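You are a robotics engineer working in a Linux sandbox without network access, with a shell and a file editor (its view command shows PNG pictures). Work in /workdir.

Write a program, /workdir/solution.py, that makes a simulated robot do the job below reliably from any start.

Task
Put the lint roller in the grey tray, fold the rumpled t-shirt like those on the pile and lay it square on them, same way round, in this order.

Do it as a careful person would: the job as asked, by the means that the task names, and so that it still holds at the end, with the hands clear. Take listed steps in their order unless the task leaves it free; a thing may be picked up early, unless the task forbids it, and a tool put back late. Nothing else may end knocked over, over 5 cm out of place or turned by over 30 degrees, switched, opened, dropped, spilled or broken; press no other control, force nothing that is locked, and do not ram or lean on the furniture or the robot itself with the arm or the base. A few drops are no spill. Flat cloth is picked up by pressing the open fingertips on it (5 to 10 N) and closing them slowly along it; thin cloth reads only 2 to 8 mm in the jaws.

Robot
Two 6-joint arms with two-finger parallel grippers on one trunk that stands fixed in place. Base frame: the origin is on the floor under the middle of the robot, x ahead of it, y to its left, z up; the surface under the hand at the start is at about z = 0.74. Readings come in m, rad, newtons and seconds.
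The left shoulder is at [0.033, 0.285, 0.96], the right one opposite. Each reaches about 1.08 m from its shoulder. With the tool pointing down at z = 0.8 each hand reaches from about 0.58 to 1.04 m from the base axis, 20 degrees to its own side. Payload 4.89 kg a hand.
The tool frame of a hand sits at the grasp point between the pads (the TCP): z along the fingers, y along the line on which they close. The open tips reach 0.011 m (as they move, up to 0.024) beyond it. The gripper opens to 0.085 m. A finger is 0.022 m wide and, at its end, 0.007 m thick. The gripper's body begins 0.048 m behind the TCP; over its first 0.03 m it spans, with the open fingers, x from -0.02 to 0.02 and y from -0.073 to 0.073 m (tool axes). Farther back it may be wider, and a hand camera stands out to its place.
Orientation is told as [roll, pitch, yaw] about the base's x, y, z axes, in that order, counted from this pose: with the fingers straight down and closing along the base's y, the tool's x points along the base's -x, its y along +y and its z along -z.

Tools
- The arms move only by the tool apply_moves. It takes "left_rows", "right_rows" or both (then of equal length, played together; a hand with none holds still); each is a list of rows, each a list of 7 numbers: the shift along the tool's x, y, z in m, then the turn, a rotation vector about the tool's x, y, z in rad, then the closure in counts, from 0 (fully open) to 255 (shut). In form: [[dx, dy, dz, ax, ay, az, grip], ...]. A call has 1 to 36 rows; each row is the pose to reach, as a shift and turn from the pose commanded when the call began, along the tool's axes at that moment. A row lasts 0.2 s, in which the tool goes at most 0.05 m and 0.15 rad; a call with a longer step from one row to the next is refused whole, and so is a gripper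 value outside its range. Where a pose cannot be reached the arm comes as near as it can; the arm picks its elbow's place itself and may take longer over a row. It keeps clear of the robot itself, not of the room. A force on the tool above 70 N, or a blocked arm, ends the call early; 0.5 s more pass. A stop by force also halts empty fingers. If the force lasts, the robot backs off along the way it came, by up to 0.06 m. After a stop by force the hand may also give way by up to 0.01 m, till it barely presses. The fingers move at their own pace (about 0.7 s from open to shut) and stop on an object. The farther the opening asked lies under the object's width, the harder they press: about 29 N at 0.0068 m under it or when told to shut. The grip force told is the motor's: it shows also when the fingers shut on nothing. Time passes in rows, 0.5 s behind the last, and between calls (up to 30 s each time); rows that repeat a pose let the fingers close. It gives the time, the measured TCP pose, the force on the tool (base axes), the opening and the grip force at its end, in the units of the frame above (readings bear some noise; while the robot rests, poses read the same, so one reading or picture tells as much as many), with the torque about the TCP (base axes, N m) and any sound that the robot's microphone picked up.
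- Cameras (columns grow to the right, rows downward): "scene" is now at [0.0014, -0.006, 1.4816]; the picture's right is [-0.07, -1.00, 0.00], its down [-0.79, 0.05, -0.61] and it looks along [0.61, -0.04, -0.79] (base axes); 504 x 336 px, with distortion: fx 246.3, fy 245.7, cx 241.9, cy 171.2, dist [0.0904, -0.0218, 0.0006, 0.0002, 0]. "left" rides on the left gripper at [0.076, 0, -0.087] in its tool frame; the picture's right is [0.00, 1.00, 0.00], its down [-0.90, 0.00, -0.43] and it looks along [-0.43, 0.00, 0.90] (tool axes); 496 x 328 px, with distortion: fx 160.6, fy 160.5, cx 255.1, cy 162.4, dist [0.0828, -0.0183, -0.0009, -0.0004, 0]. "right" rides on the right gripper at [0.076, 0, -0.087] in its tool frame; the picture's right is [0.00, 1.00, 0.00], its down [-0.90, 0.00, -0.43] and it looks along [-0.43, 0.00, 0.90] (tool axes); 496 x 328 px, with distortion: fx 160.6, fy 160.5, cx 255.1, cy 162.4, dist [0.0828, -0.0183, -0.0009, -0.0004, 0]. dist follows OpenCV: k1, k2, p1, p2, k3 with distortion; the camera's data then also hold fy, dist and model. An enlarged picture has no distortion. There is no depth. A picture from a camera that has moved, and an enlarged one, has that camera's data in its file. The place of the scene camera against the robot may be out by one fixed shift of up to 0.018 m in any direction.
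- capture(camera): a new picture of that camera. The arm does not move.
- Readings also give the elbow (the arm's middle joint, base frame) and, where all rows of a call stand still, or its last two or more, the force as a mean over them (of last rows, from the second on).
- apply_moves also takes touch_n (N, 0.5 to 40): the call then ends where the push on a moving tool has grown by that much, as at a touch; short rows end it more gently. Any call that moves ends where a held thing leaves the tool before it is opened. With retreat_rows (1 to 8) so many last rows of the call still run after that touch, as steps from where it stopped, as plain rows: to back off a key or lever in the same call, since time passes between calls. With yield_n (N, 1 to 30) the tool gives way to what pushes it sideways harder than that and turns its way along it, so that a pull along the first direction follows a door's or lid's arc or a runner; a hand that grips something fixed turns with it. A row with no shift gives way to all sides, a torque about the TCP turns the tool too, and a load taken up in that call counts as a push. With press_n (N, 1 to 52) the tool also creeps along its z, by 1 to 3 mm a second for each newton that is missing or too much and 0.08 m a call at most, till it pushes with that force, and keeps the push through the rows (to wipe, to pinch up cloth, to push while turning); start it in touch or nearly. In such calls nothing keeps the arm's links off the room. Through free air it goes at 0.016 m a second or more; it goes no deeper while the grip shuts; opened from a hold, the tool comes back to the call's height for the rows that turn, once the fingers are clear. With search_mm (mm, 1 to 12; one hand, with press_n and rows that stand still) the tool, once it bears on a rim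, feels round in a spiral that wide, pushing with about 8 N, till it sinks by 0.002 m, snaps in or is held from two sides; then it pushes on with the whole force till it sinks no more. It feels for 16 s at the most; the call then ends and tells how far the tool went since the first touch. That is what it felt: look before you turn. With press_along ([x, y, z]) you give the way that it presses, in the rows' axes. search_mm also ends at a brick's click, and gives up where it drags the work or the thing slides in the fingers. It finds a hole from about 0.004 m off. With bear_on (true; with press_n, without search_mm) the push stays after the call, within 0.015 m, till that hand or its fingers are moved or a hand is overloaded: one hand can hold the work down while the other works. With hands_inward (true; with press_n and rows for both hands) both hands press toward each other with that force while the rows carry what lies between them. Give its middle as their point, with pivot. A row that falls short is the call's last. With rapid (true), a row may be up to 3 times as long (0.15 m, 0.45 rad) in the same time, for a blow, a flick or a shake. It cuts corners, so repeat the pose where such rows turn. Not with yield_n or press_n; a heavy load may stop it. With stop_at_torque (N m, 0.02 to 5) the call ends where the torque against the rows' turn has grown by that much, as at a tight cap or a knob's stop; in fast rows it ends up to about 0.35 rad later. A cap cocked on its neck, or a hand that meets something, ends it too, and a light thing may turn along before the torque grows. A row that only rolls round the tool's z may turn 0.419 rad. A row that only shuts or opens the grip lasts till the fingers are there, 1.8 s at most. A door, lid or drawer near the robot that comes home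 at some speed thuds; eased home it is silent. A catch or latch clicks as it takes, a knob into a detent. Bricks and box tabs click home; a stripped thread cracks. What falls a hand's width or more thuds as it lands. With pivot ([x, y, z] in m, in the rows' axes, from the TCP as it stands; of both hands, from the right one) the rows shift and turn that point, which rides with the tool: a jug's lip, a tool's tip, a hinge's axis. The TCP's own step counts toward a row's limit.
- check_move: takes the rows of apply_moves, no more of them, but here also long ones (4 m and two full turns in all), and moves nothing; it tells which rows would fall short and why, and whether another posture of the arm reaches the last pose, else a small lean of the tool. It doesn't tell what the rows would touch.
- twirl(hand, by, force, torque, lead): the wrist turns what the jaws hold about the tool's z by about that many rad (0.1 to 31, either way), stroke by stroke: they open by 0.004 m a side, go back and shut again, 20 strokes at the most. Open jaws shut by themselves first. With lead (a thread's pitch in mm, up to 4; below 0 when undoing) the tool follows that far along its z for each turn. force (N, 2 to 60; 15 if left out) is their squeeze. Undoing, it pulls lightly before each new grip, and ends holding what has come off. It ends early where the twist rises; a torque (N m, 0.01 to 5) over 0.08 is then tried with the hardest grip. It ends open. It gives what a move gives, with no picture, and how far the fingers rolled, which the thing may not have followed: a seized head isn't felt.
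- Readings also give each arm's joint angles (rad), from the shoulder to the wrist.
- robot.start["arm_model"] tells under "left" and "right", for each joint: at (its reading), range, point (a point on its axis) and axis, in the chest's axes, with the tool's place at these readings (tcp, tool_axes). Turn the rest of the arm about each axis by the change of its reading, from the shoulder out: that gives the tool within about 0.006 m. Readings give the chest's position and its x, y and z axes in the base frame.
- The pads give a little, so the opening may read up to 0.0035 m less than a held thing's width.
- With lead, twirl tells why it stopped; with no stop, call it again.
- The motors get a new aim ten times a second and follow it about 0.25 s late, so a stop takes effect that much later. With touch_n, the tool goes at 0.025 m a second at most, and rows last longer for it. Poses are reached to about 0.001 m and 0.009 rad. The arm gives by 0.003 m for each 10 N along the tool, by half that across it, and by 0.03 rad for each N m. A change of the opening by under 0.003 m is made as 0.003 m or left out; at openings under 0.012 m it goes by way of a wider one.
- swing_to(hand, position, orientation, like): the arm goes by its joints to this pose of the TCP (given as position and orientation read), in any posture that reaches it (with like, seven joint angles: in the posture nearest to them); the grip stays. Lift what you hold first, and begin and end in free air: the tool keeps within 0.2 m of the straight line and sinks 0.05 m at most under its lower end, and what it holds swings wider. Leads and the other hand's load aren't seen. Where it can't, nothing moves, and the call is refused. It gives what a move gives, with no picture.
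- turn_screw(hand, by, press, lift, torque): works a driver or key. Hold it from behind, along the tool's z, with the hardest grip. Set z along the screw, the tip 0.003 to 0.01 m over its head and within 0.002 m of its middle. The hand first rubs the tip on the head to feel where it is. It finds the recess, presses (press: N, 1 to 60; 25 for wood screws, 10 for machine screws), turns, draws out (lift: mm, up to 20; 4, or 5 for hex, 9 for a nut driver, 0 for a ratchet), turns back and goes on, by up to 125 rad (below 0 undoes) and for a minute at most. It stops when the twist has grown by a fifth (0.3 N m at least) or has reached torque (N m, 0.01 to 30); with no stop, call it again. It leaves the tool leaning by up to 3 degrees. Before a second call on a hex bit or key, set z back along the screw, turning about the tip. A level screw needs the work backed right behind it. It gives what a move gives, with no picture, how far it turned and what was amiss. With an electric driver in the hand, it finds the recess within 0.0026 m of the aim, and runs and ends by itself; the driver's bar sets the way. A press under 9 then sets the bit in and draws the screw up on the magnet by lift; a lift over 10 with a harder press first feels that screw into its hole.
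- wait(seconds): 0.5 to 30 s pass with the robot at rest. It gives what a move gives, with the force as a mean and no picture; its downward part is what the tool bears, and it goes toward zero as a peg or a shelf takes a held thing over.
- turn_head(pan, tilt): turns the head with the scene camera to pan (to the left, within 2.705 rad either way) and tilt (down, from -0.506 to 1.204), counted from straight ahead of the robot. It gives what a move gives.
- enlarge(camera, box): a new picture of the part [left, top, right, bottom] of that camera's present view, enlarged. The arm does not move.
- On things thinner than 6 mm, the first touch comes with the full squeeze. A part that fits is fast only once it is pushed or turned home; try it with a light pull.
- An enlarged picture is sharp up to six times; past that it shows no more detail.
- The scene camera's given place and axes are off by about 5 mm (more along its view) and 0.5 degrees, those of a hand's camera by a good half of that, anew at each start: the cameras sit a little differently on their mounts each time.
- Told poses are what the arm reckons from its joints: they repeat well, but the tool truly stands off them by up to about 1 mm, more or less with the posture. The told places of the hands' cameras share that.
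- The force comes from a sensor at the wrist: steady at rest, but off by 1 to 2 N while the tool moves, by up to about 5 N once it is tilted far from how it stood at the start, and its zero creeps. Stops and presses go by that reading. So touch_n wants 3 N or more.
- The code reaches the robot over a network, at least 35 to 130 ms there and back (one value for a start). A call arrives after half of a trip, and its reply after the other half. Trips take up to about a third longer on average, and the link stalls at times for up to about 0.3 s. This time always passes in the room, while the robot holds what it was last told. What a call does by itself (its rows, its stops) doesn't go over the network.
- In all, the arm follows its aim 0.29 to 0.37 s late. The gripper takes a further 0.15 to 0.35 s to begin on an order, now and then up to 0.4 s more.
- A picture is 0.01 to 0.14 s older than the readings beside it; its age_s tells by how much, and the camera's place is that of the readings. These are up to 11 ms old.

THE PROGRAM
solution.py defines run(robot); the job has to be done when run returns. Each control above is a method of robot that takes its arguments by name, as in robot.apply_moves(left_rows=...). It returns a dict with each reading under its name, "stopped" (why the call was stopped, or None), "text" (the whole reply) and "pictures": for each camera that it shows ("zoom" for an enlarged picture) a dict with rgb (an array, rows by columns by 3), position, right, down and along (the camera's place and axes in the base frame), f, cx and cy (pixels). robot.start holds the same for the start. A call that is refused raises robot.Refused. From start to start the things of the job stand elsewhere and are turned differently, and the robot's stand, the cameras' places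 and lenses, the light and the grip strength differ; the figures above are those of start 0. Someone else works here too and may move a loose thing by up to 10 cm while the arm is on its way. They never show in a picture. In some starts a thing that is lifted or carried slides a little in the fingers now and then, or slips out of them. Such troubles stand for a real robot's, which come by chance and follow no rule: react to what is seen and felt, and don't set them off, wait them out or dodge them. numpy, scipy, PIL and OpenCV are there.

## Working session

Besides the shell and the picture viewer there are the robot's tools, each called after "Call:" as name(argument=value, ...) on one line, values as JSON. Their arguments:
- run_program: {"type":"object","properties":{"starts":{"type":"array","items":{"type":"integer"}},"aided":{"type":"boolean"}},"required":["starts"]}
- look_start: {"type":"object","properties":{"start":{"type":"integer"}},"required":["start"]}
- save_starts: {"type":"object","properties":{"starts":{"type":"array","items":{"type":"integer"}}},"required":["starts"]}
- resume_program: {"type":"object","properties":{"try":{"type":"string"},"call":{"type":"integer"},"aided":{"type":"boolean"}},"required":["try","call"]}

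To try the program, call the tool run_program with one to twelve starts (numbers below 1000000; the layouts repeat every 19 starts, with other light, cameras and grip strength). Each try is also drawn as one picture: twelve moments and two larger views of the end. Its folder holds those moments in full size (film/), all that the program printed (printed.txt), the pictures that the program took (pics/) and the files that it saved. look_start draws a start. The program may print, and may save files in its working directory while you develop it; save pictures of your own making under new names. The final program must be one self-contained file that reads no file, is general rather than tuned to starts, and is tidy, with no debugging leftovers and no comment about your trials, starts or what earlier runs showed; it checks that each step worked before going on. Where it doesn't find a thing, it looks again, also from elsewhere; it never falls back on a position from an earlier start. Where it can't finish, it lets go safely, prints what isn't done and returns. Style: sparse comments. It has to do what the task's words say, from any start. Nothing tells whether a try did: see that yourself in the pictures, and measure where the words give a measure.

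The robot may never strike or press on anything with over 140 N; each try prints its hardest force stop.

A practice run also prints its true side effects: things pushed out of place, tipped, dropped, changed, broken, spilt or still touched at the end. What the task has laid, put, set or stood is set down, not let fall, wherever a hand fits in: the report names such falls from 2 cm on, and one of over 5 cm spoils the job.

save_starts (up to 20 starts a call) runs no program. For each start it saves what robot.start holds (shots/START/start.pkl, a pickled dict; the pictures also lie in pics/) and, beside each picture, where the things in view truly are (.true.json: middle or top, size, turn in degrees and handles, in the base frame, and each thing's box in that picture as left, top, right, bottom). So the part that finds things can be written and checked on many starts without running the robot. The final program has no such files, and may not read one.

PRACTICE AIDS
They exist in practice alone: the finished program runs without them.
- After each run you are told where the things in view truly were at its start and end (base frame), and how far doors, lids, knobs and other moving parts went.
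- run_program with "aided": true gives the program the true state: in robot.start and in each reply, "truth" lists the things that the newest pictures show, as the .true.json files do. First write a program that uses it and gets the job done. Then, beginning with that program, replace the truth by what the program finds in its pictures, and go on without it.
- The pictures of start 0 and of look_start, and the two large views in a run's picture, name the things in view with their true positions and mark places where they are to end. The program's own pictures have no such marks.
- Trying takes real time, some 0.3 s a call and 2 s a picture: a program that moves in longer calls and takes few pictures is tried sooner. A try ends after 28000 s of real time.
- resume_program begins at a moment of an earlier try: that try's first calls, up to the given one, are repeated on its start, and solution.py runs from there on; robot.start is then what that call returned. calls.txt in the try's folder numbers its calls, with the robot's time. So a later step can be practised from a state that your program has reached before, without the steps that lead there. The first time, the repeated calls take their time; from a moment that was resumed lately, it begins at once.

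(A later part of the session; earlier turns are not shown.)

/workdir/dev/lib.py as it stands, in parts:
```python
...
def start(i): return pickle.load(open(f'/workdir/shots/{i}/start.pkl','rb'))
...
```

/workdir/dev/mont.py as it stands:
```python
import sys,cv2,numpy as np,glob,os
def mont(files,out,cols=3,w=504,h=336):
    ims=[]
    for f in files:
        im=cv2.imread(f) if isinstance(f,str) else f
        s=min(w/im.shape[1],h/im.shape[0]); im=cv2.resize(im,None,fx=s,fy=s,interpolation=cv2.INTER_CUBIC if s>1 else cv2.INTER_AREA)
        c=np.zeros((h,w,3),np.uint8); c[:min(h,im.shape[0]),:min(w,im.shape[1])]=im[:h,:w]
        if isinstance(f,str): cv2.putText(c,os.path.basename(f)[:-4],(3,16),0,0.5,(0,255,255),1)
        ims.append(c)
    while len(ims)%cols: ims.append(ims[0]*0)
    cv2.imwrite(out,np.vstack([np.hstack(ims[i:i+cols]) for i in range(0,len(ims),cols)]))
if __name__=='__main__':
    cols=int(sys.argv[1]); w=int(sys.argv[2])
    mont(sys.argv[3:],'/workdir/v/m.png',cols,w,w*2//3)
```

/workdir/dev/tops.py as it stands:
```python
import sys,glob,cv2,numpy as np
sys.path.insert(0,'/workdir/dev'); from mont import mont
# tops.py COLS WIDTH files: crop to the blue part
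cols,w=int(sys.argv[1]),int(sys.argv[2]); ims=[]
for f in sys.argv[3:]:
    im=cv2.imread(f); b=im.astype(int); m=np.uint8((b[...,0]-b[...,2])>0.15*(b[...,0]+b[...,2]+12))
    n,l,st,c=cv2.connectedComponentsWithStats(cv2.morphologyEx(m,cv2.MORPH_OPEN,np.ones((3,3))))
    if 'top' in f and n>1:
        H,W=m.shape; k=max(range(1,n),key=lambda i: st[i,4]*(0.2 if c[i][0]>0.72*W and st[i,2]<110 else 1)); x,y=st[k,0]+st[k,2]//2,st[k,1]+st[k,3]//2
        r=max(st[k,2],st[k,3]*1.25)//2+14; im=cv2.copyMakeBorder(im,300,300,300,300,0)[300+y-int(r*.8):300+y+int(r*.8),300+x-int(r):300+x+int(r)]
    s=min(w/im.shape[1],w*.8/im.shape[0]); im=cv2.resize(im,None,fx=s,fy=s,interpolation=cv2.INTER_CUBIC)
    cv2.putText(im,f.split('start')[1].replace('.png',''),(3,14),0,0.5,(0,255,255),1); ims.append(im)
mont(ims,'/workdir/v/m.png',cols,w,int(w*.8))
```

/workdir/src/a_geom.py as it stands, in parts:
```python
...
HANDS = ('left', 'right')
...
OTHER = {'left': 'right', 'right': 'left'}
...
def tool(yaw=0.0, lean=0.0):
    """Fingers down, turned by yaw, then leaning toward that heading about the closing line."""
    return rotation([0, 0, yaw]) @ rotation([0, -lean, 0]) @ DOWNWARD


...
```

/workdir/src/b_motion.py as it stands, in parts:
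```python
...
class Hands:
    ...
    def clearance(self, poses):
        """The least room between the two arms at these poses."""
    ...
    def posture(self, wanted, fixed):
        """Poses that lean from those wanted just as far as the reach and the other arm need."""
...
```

View /workdir/start0/pics/000_scene.png

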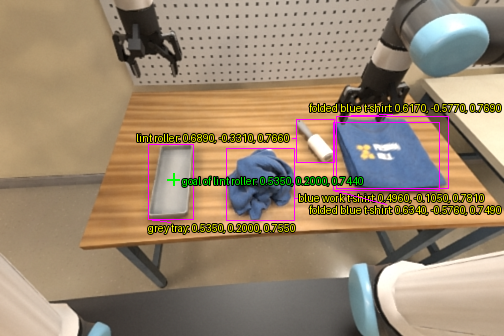

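```bash
cd /workdir && cat dev/lib.py dev/t13.py dev/fake.py; ls shots | head -30; python3 - <<'E'
import json,glob
for f in sorted(glob.glob('shots/0/*.true.json')+glob.glob('shots/0/pics/*.true.json'))[:1]:
    print(open(f).read()[:3000])
E
```

```text
import pickle,time,types,glob,sys,json,os
sys.path.insert(0,'/workdir/dev')
from mont import mont
for f in sorted(glob.glob('/workdir/src/*.py')): exec(compile(open(f).read(),f,'exec'))
def start(i): return pickle.load(open(f'/workdir/shots/{i}/start.pkl','rb'))
def truth(i):
    d={}
    for c in ('scene','left','right'):
        for t in json.load(open(f'/workdir/shots/{i}/pics/000_{c}.true.json'))['things']:
            if 'centre' in t and not (t['name'].startswith('folded') and t['centre'][2]<0.76): d[t['name']]=t
    return d
def show(im):
    return np.ascontiguousarray(im[::-1,::-1,::-1] if im.ndim==3 else np.dstack([np.uint8(im[::-1,::-1])*(255 if im.dtype==bool else 1)]*3))
def note(*a): print('#',*[np.round(x,3) if isinstance(x,(float,np.ndarray,np.floating)) else x for x in a])
def save(*a,**k): pass
def keep(*a,**k): pass
def replies(d):
    out=[]
    with open(d+'/replies.pkl','rb') as f:
        while True:
            try: out.append(pickle.load(f))
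            except Exception: break
    return out
def pics_of(d, want=None):
    """labelled pictures of a run: list of (n, camera, picture, reading, truth)"""
    R=replies(d); st=R[0][3]; H=Hands(types.SimpleNamespace(start=st)); cast={}; out=[]
    for n,name,kw,o in R:
        if 'left_position' in o: H.now=o
        for c,p in o['pictures'].items():
            cam=kw.get('camera',c)
            if want is not None and n not in want and n>0: continue
            p=dict(p,rgb=cv2.imdecode(p['rgb'],1),doubt=float(cam=='scene')); p['hidden']=robot_mask(p,H)
            if cam not in cast: cast[cam]=colour_cast([p])
            p['cast']=cast[cam]
            t=[t for t in o.get('truth') or [] if t['name']=='blue work t-shirt']
            out.append((n,cam,p,H.now,t[0] if t else None))
    return out
def true_pile(): return None
def true_shirt(): return None
"""dry run of each step with synthetic shirts"""
exec(open('/workdir/dev/fake.py').read())
import traceback
STEPS, LIMIT = 12, 170
TAPER, SKEW, STRETCH, LONGER, INSET, TENSION, FOLD_TENSION = 0.022, 0.6, 0.012, 0.0, 0.013, 2.5, 4.0
KEEP=False; SCOOP=len(sys.argv)>1 and sys.argv[1]=='s'
note=lambda *a: None
_am=Fake.apply_moves
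def am(s,**kw):
    p0={h:(s.p[h],s.R[h]) for h in HANDS}; n=len(kw.get('left_rows') or kw.get('right_rows')); worst=9
    for i in range(n):
        poses={h:(p0[h][0]+p0[h][1]@kw[h+'_rows'][i][:3],p0[h][1]@rotation(kw[h+'_rows'][i][3:6])) if h+'_rows' in kw else p0[h] for h in HANDS}
        c=s.H.clearance(poses)
        if c<worst: worst,wp=c,poses
    if worst<-0.004: print('   CLEAR',s.step,round(worst,3),np.round(wp['left'][0],2),np.round(wp['right'][0],2))
    kw.pop('press_n',None)
    return _am(s,**kw)
Fake.apply_moves=am
def poly(frame,kind):
    te=[(top_edge(u),u) for u in np.linspace(-.36,.36,73)]
    if kind=='open': pts=te+[(-.3,.33),(-.28,.245),(-.66,.245),(-.66,-.245),(-.28,-.245),(-.3,-.33)]
    else:
        L=.66 if kind=='strip' else .353
        pts=[(top_edge(u),u) for u in np.linspace(-.137,.137,41)]+[(-L,.137),(-L,-.137)]
    return np.array([frame.place(a,b) for a,b in pts])
def shirt(job,pg):
    g=job.grid; m=g.fill(pg); top=types.SimpleNamespace(grid=g,seen=m|True,tint=np.float32(m)*.3,rgb=np.zeros(g.shape+(3,),np.uint8))
    s=Shirt(top,m); s.printed=True; s.print_at=pg[:41].mean(0); return s
PILES={0:(.617,-.577),1:(.852,-.692),2:(.672,-.168),3:(.652,-.481),6:(.456,-.548),9:(.645,-.085),14:(.699,-.605),15:(.775,-.376)}
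for i in ([int(a) for a in sys.argv[2:]] or PILES):
    T=truth(i); tx,ty=T['grey tray']['centre'][:2]; print('=====',i)
    f=Fake(start(i),None); job=Job(f); job.table=(tx-.215,tx+.535,ty-1.05,ty+.25); job.grid=Grid((tx-.365,ty-1.08),(tx+.535,ty+.28),.003)
    job.tray=Box((tx,ty+.165),.3,.12,0); job.pile=job.home=Box(PILES[i],.353,.273,0.08); job.pile_z=.779
    job.picture=lambda c: None
    def mp(z): 
        job.go(Leg(right=job.over('right', job.pile.place(0.01, 0), 0.42), pace=FAST)); return shirt(job,job.pile.corners())
    job.measure_pile=mp
    _taut=job.tauten
    def tauten(line,*a): f.taut=line.width+0.05; r=_taut(line,*a); f.taut=9; return r
    job.tauten=tauten; f.taut=9
    def lookpose(place):
        x,y=place; goals={h:job.over(h,(min(x,0.8),y+0.21*SIDE[h]),0.42) for h in HANDS}
        job.go(Leg({h:Goal(goal.p,tool(INWARD[h]),OPEN) for h,goal in goals.items()},FAST))
    def see(pics):
        h=max(HANDS,key=lambda h:f.p[h][2]-10*(f.o[h]>0.02)); return shirt(job,Box(f.p[h][:2]-[0,SIDE[h]*.25],.1,.4,0).corners())
    job.see_shirt=see
    try:
        t=f.clock
        def step(n):
            global t
            if hasattr(f,'step'): print('  ',f.step,round(f.clock-t,1)); 
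            t=f.clock; f.step=n
        step('shake'); c=np.array(T['blue work t-shirt']['centre'][:2]); lookpose(c)
        place=job.shake_out(shirt(job,Box(c,.3,.22,0.3).corners())); lookpose(place)
        step('turn'); yaw=-np.pi/2+0.6+job.turned_lay(); fr=Box(place+(0.1,-0.3),0,0,yaw); hem=fr.place(-.66,-.245)
        fr=Box(place+(0.12,-0.28),0,0,-1.9+job.turned_lay())
        place=job.turn_over(shirt(job,poly(fr,'open')),fr); lookpose(place)
        step('sides'); fr=Box(place+(0.0,-0.33),0,0,-np.pi/2); s=shirt(job,poly(fr,'open')); col=s.collar()
        print('   open: near edge',job.table[0],'centre',place,'room',job.room())
        place=job.fold_sides(s,col); lookpose(place)
        step('halve'); fr=Box(place+0.33*along(-np.pi/2+job.turned_lay()),0,0,-np.pi/2+job.turned_lay()); s=shirt(job,poly(fr,'strip')); st=s.folded(); job.strip_fault(s,st)
        print('   strip',place,st.length,st.width)
        place=job.halve(s,st); lookpose(place)
        step('pile'); s=shirt(job,poly(Box(place+(.176,0),0,0,0),'pack')); pk=s.folded(); job.package_fault(s,pk)
        print('   pack',place,pk.length,pk.width,'goal',job.pile_goal()[0].centre,job.pile_goal()[1])
        job.lay_on_pile(pk)
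        step('home'); job.pile_home(.795); step('end'); print('   pile',job.pile.centre-job.home.centre)
    except Exception: traceback.print_exc(limit=-3,file=sys.stdout)
    print('clock',f.clock,f.calls)
"""Kinematic dry run: catches crashes and reach trouble; pictures are redrawn from a flat top view of a saved run."""
exec(open('/workdir/dev/lib.py').read())
class Refused(Exception): pass
class Fake:
    Refused=Refused
    def __init__(s, st, scene):
        s.start=st; s.H=Hands(types.SimpleNamespace(start=st)); s.clock=0; s.scene=scene
        s.p=dict(s.H.p); s.R=dict(s.H.R); s.o={h:OPEN for h in HANDS}; s.calls=0
    def reply(s,**k):
        o={'clock':s.clock,'stopped':None,'text':'','pictures':{}}
        for h in HANDS:
            o[h+'_position']=list(s.p[h]); o[h+'_orientation']=list(Rotation.from_matrix(s.R[h]@DOWNWARD.T).as_euler('xyz')); o[h+'_force']=[0,-SIDE[h]*max(0,60*(norm(s.p['left']-s.p['right'])-getattr(s,'taut',0.5))),0]; o[h+'_finger_force']=8; o[h+'_opening']=max(s.o[h],0.004)
        o.update(k); return o
    def apply_moves(s,rapid=False,touch_n=None,**kw):
        s.calls+=1; k={}
        for h in HANDS:
            rows=kw.get(h+'_rows')
            if rows is None: continue
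            assert 1<=len(rows)<=36
            p0,R0=s.p[h],s.R[h]; lp,lR=p0,R0
            for r in rows:
                p=p0+R0@r[:3]; R=R0@rotation(r[3:6]); m=3 if rapid else 1
                if norm(p-lp)>0.05*m+1e-6 or norm(rotvec(lR.T@R))>0.15*m+1e-6: raise Refused('long step')
                if s.H.arm[h].solve(p,R) is None: print('   UNREACHABLE row',h,np.round(p,3))
                lp,lR=p,R
                if touch_n==4 and p[2]<(0.764 if h=='left' else 0.802): k={'stopped':'as was asked'}; break
            s.p[h],s.R[h],s.o[h]=lp,lR,OPEN*(1-r[6]/255); n=len(rows)
        s.clock+=0.5+0.2*n
        return s.reply(**k)
    def cam(s,c):
        pic=dict(s.start['pictures'][c])
        if c!='scene':
            p,R=s.p[c],s.R[c]; pic.update(position=p+R@[0.076,0,-0.087],right=R@[0,1,0],down=R@unit([-.9,0,-.43]),along=R@unit([-.43,0,.9]))
        return pic
    def draw(s,pic,shape):
        v,u=np.indices(shape); d=((u-pic['cx'])/pic['f'])[...,None]*pic['right']+((v-pic['cy'])/pic['f'])[...,None]*pic['down']+np.array(pic['along'])
        t=(0.75-pic['position'][2])/np.minimum(d[...,2],-1e-3); xy=np.array(pic['position'][:2])+t[...,None]*d[...,:2]
        grid,rgb=s.scene(s)
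        return dict(pic,dist=None,fy=pic['f'],rgb=cv2.remap(rgb,np.float32(grid.pixels(xy)),None,cv2.INTER_LINEAR,borderValue=(90,90,90)))
    def capture(s,camera):
        pic=s.cam(camera); return s.reply(pictures={camera:s.draw(pic,pic['rgb'].shape[:2])})
    def enlarge(s,camera,box):
        pic=s.cam(camera); k=500/max(box[2]-box[0],box[3]-box[1]); pic.update(f=pic['f']*k,cx=(pic['cx']-box[0])*k,cy=(pic['cy']-box[1])*k)
        return s.reply(pictures={'zoom':s.draw(pic,(int(k*(box[3]-box[1])),int(k*(box[2]-box[0]))))})
    def turn_head(s,**k): return s.reply()
    def wait(s,seconds): s.clock+=seconds; return s.reply()
0
1
10
11
12
13
14
15
16
17
18
2
3
4
5
6
7
8
9
{"time_s": 0.0, "things": [{"name": "lint roller", "centre": [0.689, -0.331, 0.766], "size": [0.217, 0.051, 0.051], "yaw": -161.0, "tilt": 0, "foot_top_z": [0.74, 0.791], "handles": [[0.742, -0.313, 0.766]], "box": [10, 98, 100, 180]}, {"name": "grey tray", "top": [0.535, 0.2, 0.744], "size": [0.28, 0.1], "yaw": 0.0}, {"name": "blue work t-shirt", "centre": [0.496, -0.105, 0.781], "corners": [[0.356, -0.063, 0.752], [0.475, -0.217, 0.771], [0.637, -0.106, 0.742], [0.514, 0.014, 0.751]], "top_z": 0.881, "own_corners": [[0.36, -0.061, 0.742], [0.496, -0.086, 0.741], [0.41, -0.182, 0.743], [0.426, -0.026, 0.741]], "lies_open": 0.13, "neck": [0.636, -0.114, 0.749], "box": [47, -11, 190, 125]}, {"name": "grey tray", "centre": [0.535, 0.2, 0.755], "size": [0.3, 0.12, 0.03], "yaw": 0.0, "tilt": 0, "foot_top_z": [0.74, 0.77], "box": [238, -6, 300, 144]}, {"name": "folded blue t-shirt", "centre": [0.617, -0.577, 0.769], "size": [0.286, 0.372, 0.02], "yaw": -92.0, "tilt": 0, "foot_top_z": [0.76, 0.779], "box": [-9, 93, 33, 179]}, {"name": "folded blue t-shirt", "centre": [0.634, -0.576, 0.749], "size": [0.286,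 0.372, 0.02], "yaw": -95.0, "tilt": 0, "foot_top_z": [0.736, 0.762], "box": [-9, 64, 44, 178]}]}
```

```bash
cd /workdir && grep -nE "^#" runs/014_start5/log.txt | cut -c1-220 | head -90; sed -n 95,122p runs/014_start5/calls.txt | cut -c1-150
```

```text
6:# pile [0.735 -0.629] 0.352 0.274 -0.363 0.778 [-0.019 0.029] [[[0.735 -0.635 0.769] -90] [[0.752 -0.631 0.749] -93]]
8:# tray [[0.639 0.195] 0.298 0.128 0.855] None
9:# roller [0.796 -0.323] -21.62
13:# TROUBLE the lint roller is no longer there
16:# tray [[0.639 0.193] 0.298 0.131 0.796] None
17:# roller [0.791 -0.385] -18.91
22:# roller gap 0.051 [0.824 -0.396 0.767]
28:# tray [[0.638 0.192] 0.297 0.129 0.000] [[0.705 0.190] 0.105 0.045 0.000]
32:# tray gap 0.004
36:# tray [[0.638 0.354] 0.297 0.135 0.000] [[0.704 0.350] 0.105 0.042 0.000]
38:# truth [[[0.560 -0.028 0.742] [0.673 -0.107 0.741] [0.555 -0.158 0.743] [0.635 -0.023 0.741]] [0.789 -0.190 0.749] 0.130 0.878]
39:# state None None None False
45:# pinch {left:[[0.567 -0.046] 1.500 -1.660 8.900 0.400 -0.400]}
47:# tightened {left:[1.200 4.300 42]}
50:# hold {left:[4.300 41.7]}
52:# hold {left:[4.100 42.1]}
53:# hang [0.615 -0.120 1.580] [[[0.625 -0.141 1.561] [0.599 -0.087 1.201] [0.645 -0.235 0.869] [0.624 -0.112 1.086]] [0.728 -0.144 0.946]]
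55:# hold {left:[4.100 41.6]}
56:# truth [[[0.602 0.319 1.134] [0.613 0.287 0.766] [0.679 -0.092 0.751] [0.601 0.232 0.741]] [0.706 0.068 0.742] 0.170 1.167]
60:# pinch {right:[[0.679 -0.070] 3.200 -1.505 4.800 8.300 0.100]}
63:# hold {right:[4.800 7.700]}
66:# hold {right:[4.800 8.100]}
67:# hang [0.615 0.100 1.580] [[[0.624 0.195 0.832] [0.670 0.127 1.057] [0.612 0.116 1.562] [0.638 0.127 0.936]] [0.552 0.102 1.285]]
69:# hold {right:[4.800 6.800]}
70:# truth [[[0.675 0.120 0.742] [0.635 -0.114 0.762] [0.596 -0.339 1.144] [0.621 -0.073 0.751]] [0.595 -0.319 0.820] 0.170 1.160]
74:# pinch {left:[[0.684 0.098] 1.200 -2.000 3.600 41.7 0.000]}
77:# hold {left:[3.600 42.1]}
80:# hold {left:[3.600 42.5], right:[4.300 6.700]}
82:# taut 0.729 0.350 42 7.100
84:# taut 0.744 0.500 41.9 6.800
86:# taut 0.757 0.200 42.2 7.100
88:# taut 0.774 0.600 41.6 6.400
90:# taut 0.786 0.900 41.5 6.900
92:# taut 0.795 1.450 42.1 6.900
94:# hold {left:[3.600 41.6], right:[4.300 6.900]}
97:# truth [[[1.035 0.304 0.747] [0.741 -0.026 0.758] [1.043 -0.496 0.750] [0.594 0.020 0.741]] [0.741 -0.328 0.742] 0.650 0.763]
98:# state None [[0.732 -0.336] -136 0.625 0.001] [-1.000 [1.045 0.305] left right] False
102:# pinch {right:[[0.651 -0.144] 4.000 -1.225 13.2 0.200 0.200], left:[[1.041 0.293] 4.600 -1.015 4.800 9.900 -0.100]}
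104:# tightened {right:[0.100 4.100 5.400]}
107:# hold {right:[4.100 5.700], left:[4.800 10.4]}
110:# hold {left:[4.300 9.300], right:[3.600 4.700]}
112:# taut 0.515 0.650 9.300 5.200
114:# taut 0.536 0.250 9.100 4.900
116:# taut 0.561 0.150 8.900 5.100
118:# taut 0.586 0.600 9.300 4.800
120:# taut 0.607 1.000 9.300 5.100
122:# taut 0.623 2.050 9.000 4.500
124:# taut 0.631 2.350 9.200 4.800
126:# hold {left:[4.300 8.900], right:[3.600 4.700]}
129:# truth [[[1.088 0.264 0.755] [0.690 0.262 0.742] [0.534 -0.273 0.741] [0.954 -0.265 0.746]] [0.899 -0.395 0.742] 0.810 0.776]
130:# state None [[0.896 -0.406] -88.51 0.847 0.002] [-1.000 [0.691 0.257] left right] True
134:# pinch {left:[[0.808 0.221] 5.500 -0.700 4.300 4.000 0.200], right:[[0.757 -0.350] 2.500 -1.750 4.300 5.900 0.200]}
136:# tightened {left:[0.100 3.100 42.1]}
138:# tightened {right:[0.100 3.100 42.2]}
141:# hold {left:[3.100 41.8], right:[3.100 41.7]}
144:# hold {left:[3.100 41.4], right:[3.100 41.6]}
146:# taut 0.579 0.350 42 42.2
148:# taut 0.604 1.450 41.7 42.1
150:# taut 0.629 4.900 41.5 41.8
152:# hold {left:[3.100 41.4], right:[3.100 41.9]}
153:# line [0.487 -0.063] 0.589 0.000
156:# truth [[[0.722 0.270 0.742] [0.570 0.248 0.741] [0.645 -0.290 0.751] [0.573 -0.236 0.741]] [0.589 -0.395 0.742] 0.540 0.775]
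157:# state [0.671 0.277] None None True
158:# strip [0.592 -0.070] 0.671 -91.49 upper [[0.139 0.141 0.142 0.144 0.143] [-0.138 -0.139 -0.139 -0.142 -0.147]] lower [[0.139 0.138 0.136 0.138 0.145] [-0.138 -0.139 -0.141 -0.139 -0.141]] width 0.277 0.282 0.290 pr
162:# pinch {left:[[0.712 -0.057] 7.000 1.265 9.600 12.8 3.300], right:[[0.474 -0.051] 4.000 0.215 7.200 9.700 0.700]}
165:# hold {left:[7.900 7.100], right:[6.700 9.800]}
169:# hold {left:[7.900 6.000], right:[6.700 8.700]}
171:# hold {left:[8.400 8.300], right:[6.700 10.2]}
172:# target [0.666 0.110]
175:# truth [[[0.786 0.232 0.757] [0.787 0.000 0.744] [0.774 0.085 0.746] [0.718 0.147 0.744]] [0.821 0.121 0.742] 0.320 0.778]
176:# state [0.351 0.319] None None True
177:# package [0.659 0.106] 0.351 0.319 2.897 proud 0.030 sides [[0.148 0.152 0.161 0.162 0.168 0.172] [-0.132 -0.141 -0.149 -0.161 -0.172 -0.184]] print [-0.027 0.031] collar 0.008
179:# goal [0.659 -0.249] 0.600
185:# pile [0.673 -0.242] 0.352 0.272 1.835 0.778 [-0.018 0.031] [[[0.672 -0.246 0.769] -88] [[0.689 -0.247 0.749] -90]]
189:# pinch {left:[[0.483 0.232] 9.300 3.670 10.8 4.100 3.000], right:[[0.497 -0.036] 2.900 1.430 10.3 1.500 -0.400]}
191:# tightened {left:[7.500 6.500 23.7], right:[7.000 5.300 3.200]}
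193:# tightened {right:[2.000 3.600 9.400]}
196:# hold {left:[6.000 23.8], right:[3.600 9.200]}
199:# hold {left:[6.000 23.4], right:[3.100 8.400]}
201:# hold {left:[6.000 22.6], right:[3.600 10.5]}
205:# pile [0.674 -0.238] 0.349 0.332 1.244 0.794 [-0.034 0.039] [[[0.672 -0.247 0.769] -88] [[0.689 -0.247 0.749] -90]]
206:# laid [0.001 0.004] 0.349 0.332 -0.592 proud 0.045 {name:blue work t-shirt, centre:[0.665 -0.245 0.787], corners:[[0.493 -0.095 0.790] [0.509 -0.378 0.793] [0.801 -0.436 0.751] [0.816 -0.082 0.760]], top_z:0.810, ow
214:# pile [0.695 -0.578] 0.383 0.340 -98.47 0.794 [-0.032 -0.022] []
220:# pile [0.697 -0.572] 0.375 0.342 -99.49 0.794 [-0.032 -0.020] [[[0.700 -0.598 0.769] -97] [[0.711 -0.510 0.749] -101]]
226:# pile [0.700 -0.570] 0.372 0.348 -100.3 0.794 [-0.038 -0.019] [[[0.700 -0.598 0.769] -97] [[0.711 -0.510 0.749] -101]]
232:# pile [0.707 -0.559] 0.358 0.353 -9.128 0.794 [-0.020 0.037] [[[0.700 -0.598 0.769] -97] [[0.711 -0.510 0.749] -101]]
233:# CRASH Traceback (most recent call last):
244:# end real 3656 cpu 6.765
95 189.1 s apply_moves
96 190.0 s apply_moves
97 190.9 s apply_moves
98 191.0 s capture
99 197.0 s apply_moves
100 199.5 s apply_moves
101 201.1 s apply_moves
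102 201.1 s capture
103 201.3 s capture
104 202.9 s apply_moves
105 204.7 s apply_moves
106 209.2 s apply_moves
107 211.2 s apply_moves
108 212.5 s apply_moves
109 213.4 s apply_moves
110 214.7 s apply_moves
111 215.9 s apply_moves
112 219.0 s apply_moves
113 219.9 s apply_moves
114 220.8 s apply_moves
115 221.7 s apply_moves
116 221.8 s capture
117 227.8 s apply_moves
118 230.1 s apply_moves
119 231.4 s apply_moves
120 231.5 s capture
121 231.6 s capture
122 233.8 s apply_moves
```

```bash
cd /workdir && cat > dev/t16.py <<'E'
exec(open('/workdir/dev/lib.py').read())
H=Hands(types.SimpleNamespace(start=start(5)))
def lean_of(R): return np.arccos(-R[2,2])
def check(cx,cy,far,edge,yaw=0.0,zp=0.779):
    # far: hand at the collar end; edge: +1 final line on the left edge
    out=[]
    for ahead,h in ((0.05,0.56),(0.07,0.505),(0.29,0.285),(0.02,0.058),(-0.045,0.035)):
        y=cy+edge*(0.115-ahead)
        want={far:(np.array([cx+0.095,y,zp+h]),tool(yaw)),OTHER[far]:(np.array([cx-0.155,y,zp+h]),tool(yaw))}
        try: poses=H.posture(want,{})
        except Trouble: return None
        out.append((H.clearance(poses),max(lean_of(R) for p,R in poses.values())))
    return np.array(out)
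for far,edge in itertools.product(HANDS,(1,-1)):
    print('far',far,'edge',edge)
    for cx in (0.456,0.55,0.62,0.7,0.78,0.85):
        row=[]
        for cy in (-0.6,-0.5,-0.4,-0.3,-0.2,-0.1,0.0):
            o=check(cx,cy,far,edge)
            row.append('      --       ' if o is None else '%5.2f %.1f/%.1f  '%(o[:,0].min(),o[:3,1].max(),o[3:,1].max()))
        print(cx,' '.join(row))
E
python3 dev/t16.py
```

```text
far left edge 1
0.456       --              --              --         0.07 0.8/0.0    0.06 0.4/0.0    0.04 0.2/0.0    0.04 0.0/0.0  
0.55       --              --              --         0.06 1.1/0.0    0.05 0.6/0.0    0.02 0.4/0.0    0.01 0.2/0.0  
0.62       --              --              --              --         0.04 0.9/0.0    0.01 0.5/0.0    0.01 0.4/0.0  
0.7       --              --              --              --              --         0.01 0.8/0.0    0.01 0.6/0.0  
0.78       --              --              --              --              --         0.01 1.1/0.1    0.00 0.8/0.0  
0.85       --              --              --              --              --              --         0.00 1.1/0.2  
far left edge -1
0.456       --              --              --         0.07 1.0/0.5    0.06 0.7/0.1    0.05 0.4/0.0    0.04 0.2/0.0  
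0.55       --              --              --         0.06 1.3/0.8    0.05 0.9/0.4    0.05 0.6/0.0    0.03 0.4/0.0  
0.62       --              --              --              --         0.05 1.1/0.6    0.04 0.8/0.2    0.02 0.6/0.0  
0.7       --              --              --              --         0.03 1.4/1.0    0.03 1.0/0.5    0.01 0.8/0.2  
0.78       --              --              --              --              --         0.00 1.3/0.8    0.01 1.1/0.5  
0.85       --              --              --              --              --              --         0.00 1.4/0.8  
far right edge 1
0.456       --              --         0.01 0.8/0.0    0.01 0.4/0.0    0.00 0.1/0.0    0.02 0.1/0.0    0.04 0.2/0.0  
0.55       --              --         0.00 1.1/0.0    0.01 0.5/0.0    0.01 0.2/0.0    0.01 0.3/0.0    0.03 0.4/0.0  
0.62       --              --         0.01 1.2/0.0    0.01 0.6/0.0    0.03 0.3/0.0    0.01 0.4/0.0    0.02 0.6/0.0  
0.7       --              --              --         0.01 0.8/0.0    0.02 0.5/0.0    0.01 0.6/0.0    0.01 0.8/0.2  
0.78       --              --              --         0.00 1.2/0.0    0.00 0.7/0.0    0.00 0.9/0.2    0.01 1.1/0.5  
0.85       --              --              --              --         0.00 0.9/0.3    0.00 1.2/0.5    0.00 1.4/0.8  
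far right edge -1
0.456       --              --         0.00 0.9/0.5    0.00 0.6/0.3    0.01 0.3/0.2    0.03 0.1/0.0    0.04 0.0/0.0  
0.55       --              --         0.00 1.0/0.7    0.01 0.7/0.2    0.01 0.4/0.0    0.04 0.2/0.0    0.01 0.2/0.0  
0.62       --              --         0.00 1.2/0.8    0.01 0.8/0.3    0.02 0.5/0.0    0.03 0.3/0.0    0.01 0.4/0.0  
0.7       --              --              --         0.04 1.0/0.5    0.03 0.6/0.1    0.02 0.5/0.0    0.01 0.6/0.0  
0.78       --              --              --         0.01 1.2/0.8    0.01 0.8/0.3    0.00 0.7/0.0    0.00 0.8/0.0  
0.85       --              --              --              --         0.01 1.0/0.5    0.00 0.9/0.2    0.00 1.1/0.2  
```

```bash
cd /workdir && cat > dev/t17.py <<'E'
exec(open('/workdir/dev/lib.py').read())
H=Hands(types.SimpleNamespace(start=start(5)))
print(H.arm['left'].limits, H.arm['right'].limits)
def lean_of(R): return np.arccos(-R[2,2])
for far in HANDS:
  for hh in (0.024,0.42):
    print('far',far,'h',hh)
    for cx in (0.56,0.62,0.7,0.76,0.82):
        row=[]
        for cy in (-0.2,-0.1,0.0,0.1,0.2,0.3,0.4,0.5):
            want={far:(np.array([cx+0.17,cy,0.74+hh]),tool()),OTHER[far]:(np.array([cx-0.17,cy,0.74+hh]),tool())}
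            try:
                poses=H.posture(want,{}); row.append('%5.2f %.1f/%.1f '%(H.clearance(poses),lean_of(poses[far][1]),lean_of(poses[OTHER[far]][1])))
            except Trouble: row.append('      --      ')
        print(cx,' '.join(row))
E
python3 dev/t17.py; python3 dev/tops.py 4 450 $(for s in 0 3 5 6 7 9 14; do grep -B3 -E "^# state.*True$" runs/014_start$s/log.txt >/dev/null; ls runs/014_start$s/d*top.png | tail -4 | head -2; done); grep -E "^# state" runs/014_start*/log.txt | cut -c1-200
```

```text
[[-2.96706  2.96706]
 [-1.65806  1.95477]
 [ 0.03491  2.86234]
 [-1.15192  4.76475]
 [-2.96706  2.96706]
 [-3.05433  3.05433]] [[-2.96706  2.96706]
 [-1.65806  1.95477]
 [ 0.03491  2.86234]
 [-1.15192  4.76475]
 [-2.96706  2.96706]
 [-3.05433  3.05433]]
far left h 0.024
0.56  0.14 0.1/0.0   0.12 0.0/0.0   0.11 0.0/0.0   0.09 0.0/0.0   0.07 0.0/0.0   0.03 0.0/0.0   0.01 0.0/0.0   0.01 0.0/0.4 
0.62  0.12 0.3/0.0   0.10 0.0/0.0   0.09 0.0/0.0   0.08 0.0/0.0   0.07 0.0/0.0   0.04 0.0/0.0   0.03 0.0/0.0   0.04 0.0/0.5 
0.7  0.09 0.6/0.0   0.10 0.3/0.0   0.07 0.1/0.0   0.04 0.0/0.0   0.04 0.0/0.0   0.03 0.0/0.0   0.03 0.0/0.2   0.06 0.0/0.7 
0.76       --        0.07 0.6/0.0   0.08 0.3/0.0   0.04 0.1/0.0   0.02 0.1/0.0   0.01 0.1/0.0   0.01 0.0/0.4   0.06 0.0/0.9 
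0.82       --             --        0.04 0.6/0.0   0.06 0.4/0.0   0.02 0.2/0.0   0.01 0.2/0.2   0.01 0.2/0.6        --      
far left h 0.42
0.56  0.11 0.5/0.0   0.11 0.3/0.0   0.06 0.1/0.0   0.02 0.0/0.0   0.02 0.1/0.0   0.00 0.0/0.2   0.01 0.0/0.7   0.01 0.0/1.2 
0.62  0.10 0.7/0.0   0.09 0.4/0.0   0.09 0.2/0.0   0.04 0.1/0.0   0.01 0.1/0.0   0.01 0.2/0.2   0.00 0.4/0.5   0.00 0.5/0.9 
0.7  0.09 1.0/0.0   0.07 0.7/0.0   0.06 0.5/0.0   0.06 0.4/0.0   0.04 0.2/0.0   0.01 0.2/0.3   0.01 0.5/0.6   0.01 0.6/1.1 
0.76       --        0.06 1.0/0.0   0.04 0.7/0.0   0.04 0.6/0.0   0.06 0.4/0.2   0.03 0.4/0.4   0.00 0.4/0.8   0.01 0.6/1.3 
0.82       --             --        0.03 1.0/0.0   0.02 0.8/0.1   0.04 0.7/0.3   0.05 0.6/0.6   0.01 0.6/1.0        --      
far right h 0.024
0.56  0.06 0.0/0.0   0.09 0.0/0.0   0.11 0.0/0.0   0.12 0.0/0.0   0.14 0.1/0.0   0.13 0.4/0.0   0.14 0.8/0.0        --      
0.62  0.07 0.0/0.0   0.08 0.0/0.0   0.09 0.0/0.0   0.10 0.0/0.0   0.12 0.3/0.0   0.12 0.7/0.0        --             --      
0.7  0.04 0.0/0.0   0.04 0.0/0.0   0.07 0.1/0.0   0.10 0.3/0.0   0.09 0.6/0.0        --             --             --      
0.76  0.02 0.1/0.0   0.04 0.1/0.0   0.08 0.3/0.0   0.07 0.6/0.0        --             --             --             --      
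0.82  0.02 0.2/0.0   0.06 0.4/0.0   0.04 0.6/0.0        --             --             --             --             --      
far right h 0.42
0.56  0.02 0.1/0.0   0.02 0.0/0.0   0.06 0.1/0.0   0.11 0.3/0.0   0.11 0.5/0.0   0.13 0.8/0.0   0.15 1.2/0.0        --      
0.62  0.01 0.1/0.0   0.04 0.1/0.0   0.09 0.2/0.0   0.09 0.4/0.0   0.10 0.7/0.0   0.12 1.0/0.0        --             --      
0.7  0.04 0.2/0.0   0.06 0.4/0.0   0.06 0.5/0.0   0.07 0.7/0.0   0.09 1.0/0.0        --             --             --      
0.76  0.06 0.4/0.2   0.04 0.6/0.0   0.04 0.7/0.0   0.06 1.0/0.0        --             --             --             --      
0.82  0.04 0.7/0.3   0.02 0.8/0.1   0.03 1.0/0.0        --             --             --             --             --      
runs/014_start0/log.txt:# state None None None False
runs/014_start0/log.txt:# state None None None False
runs/014_start0/log.txt:# state None [[0.622 -0.317] -135.6 0.613 0.002] [-1.000 [0.931 0.317] left right] False
runs/014_start0/log.txt:# state None [[0.805 -0.399] -84.18 0.881 0.004] [-1.000 [0.559 0.245] left right] True
runs/014_start0/log.txt:# state [0.678 0.275] None None True
runs/014_start0/log.txt:# state [0.359 0.330] None None True
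runs/014_start1/log.txt:# state None None None False
runs/014_start1/log.txt:# state None None None False
runs/014_start1/log.txt:# state [0.233 0.183] None None False
runs/014_start1/log.txt:# state None None None False
runs/014_start1/log.txt:# state None None None False
runs/014_start12/log.txt:# state None None None False
runs/014_start12/log.txt:# state None None None True
runs/014_start12/log.txt:# state None None None True
runs/014_start14/log.txt:# state None None None False
runs/014_start14/log.txt:# state None [[0.752 -0.265] -139.2 0.625 0.002] [-1.000 [1.087 0.350] left right] False
runs/014_start14/log.txt:# state None [[0.914 -0.363] -85.4 0.800 0.001] [-1.000 [0.727 0.278] left right] True
runs/014_start14/log.txt:# state [0.671 0.271] None None True
runs/014_start14/log.txt:# state [0.345 0.312] None None True
runs/014_start15/log.txt:# state None None None False
runs/014_start15/log.txt:# state None None None True
runs/014_start15/log.txt:# state None None None True
runs/014_start15/log.txt:# state None None None False
runs/014_start15/log.txt:# state None None None False
runs/014_start17/log.txt:# state None None None False
runs/014_start17/log.txt:# state None [[0.682 -0.245] -138.1 0.550 0.002] [-1.000 [0.970 0.332] left right] False
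runs/014_start17/log.txt:# state None [[0.840 -0.344] -84.96 0.731 0.003] None True
runs/014_start17/log.txt:# state None [[0.643 0.195] 137.7 0.622 0.002] [1.000 [0.988 -0.439] right left] True
runs/014_start17/log.txt:# state None [[0.651 0.195] 138.2 0.625 0.002] [1.000 [0.988 -0.439] right left] True
runs/014_start17/log.txt:# state None None None False
runs/014_start2/log.txt:# state None None None False
runs/014_start2/log.txt:# state None [[0.637 0.076] -124.2 0.625 0.001] [-1.000 [0.766 0.710] left right] False
runs/014_start2/log.txt:# state None [[0.775 0.038] -86.95 0.688 0.004] [-1.000 [0.610 0.584] left right] True
runs/014_start2/log.txt:# state None [[0.804 0.068] -86.88 0.787 0.003] [-1.000 [0.604 0.656] left right] False
runs/014_start2/log.txt:# state None [[0.773 0.058] -91.08 0.766 0.004] [-1.000 [0.628 0.680] left right] True
runs/014_start2/log.txt:# state [0.643 0.268] None None True
runs/014_start2/log.txt:# state [0.353 0.325] None None True
runs/014_start2/log.txt:# state [0.354 0.326] None None True
runs/014_start2/log.txt:# state [0.335 0.317] None None True
runs/014_start3/log.txt:# state None None None False
runs/014_start3/log.txt:# state None None None False
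runs/014_start3/log.txt:# state None [[0.624 0.294] 139.8 0.662 0.001] [1.000 [0.970 -0.301] right left] False
runs/014_start3/log.txt:# state None [[0.625 0.279] 139.7 0.634 0.002] [1.000 [0.994 -0.325] right left] False
runs/014_start3/log.txt:# state None [[0.829 0.358] 86.02 0.875 0.003] [1.000 [0.589 -0.283] right left] True
runs/014_start3/log.txt:# state [0.660 0.280] None None True
runs/014_start3/log.txt:# state [0.355 0.332] None None True
runs/014_start5/log.txt:# state None None None False
runs/014_start5/log.txt:# state None [[0.732 -0.336] -136 0.625 0.001] [-1.000 [1.045 0.305] left right] False
runs/014_start5/log.txt:# state None [[0.896 -0.406] -88.51 0.847 0.002] [-1.000 [0.691 0.257] left right] True
runs/014_start5/log.txt:# state [0.671 0.277] None None True
runs/014_start5/log.txt:# state [0.351 0.319] None None True
runs/014_start6/log.txt:# state None None None False
runs/014_start6/log.txt:# state None [[0.518 -0.235] -138.4 0.625 0.002] [-1.000 [0.841 0.401] left right] False
runs/014_start6/log.txt:# state None None None False
runs/014_start6/log.txt:# state None [[0.489 0.095] 156.1 0.506 0.005] [1.000 [0.835 -0.394] right left] False
runs/014_start6/log.txt:# state None None None False
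runs/014_start7/log.txt:# state None None None False
runs/014_start7/log.txt:# state None None None False
runs/014_start7/log.txt:# state None [[0.644 0.235] 142 0.613 0.003] [1.000 [1.006 -0.346] right left] True
runs/014_start7/log.txt:# state None [[0.882 0.352] 84.5 0.878 0.004] [1.000 [0.643 -0.295] right left] False
runs/014_start7/log.txt:# state None [[0.897 0.378] 85.27 0.912 0.004] [1.000 [0.598 -0.277] right left] True
runs/014_start7/log.txt:# state [0.675 0.275] None None True
runs/014_start7/log.txt:# state None None None True
runs/014_start9/log.txt:# state None None None False
runs/014_start9/log.txt:# state None [[0.605 0.127] -120.3 0.644 0.002] [-1.000 [0.775 0.818] left right] False
runs/014_start9/log.txt:# state None [[0.725 0.097] -89.59 0.781 0.002] [-1.000 [0.574 0.704] left right] True
runs/014_start9/log.txt:# state [0.667 0.268] None None True
runs/014_start9/log.txt:# state [0.352 0.334] None None True
runs/014_start9/log.txt:# state [0.357 0.329] None None True
runs/014_start9/log.txt:# state [0.359 0.328] None None True
runs/014_start9/log.txt:# state [0.349 0.346] None None True
runs/014_start9/log.txt:# state None [[0.841 0.305] 5.773 0.356 0.003] None True
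```

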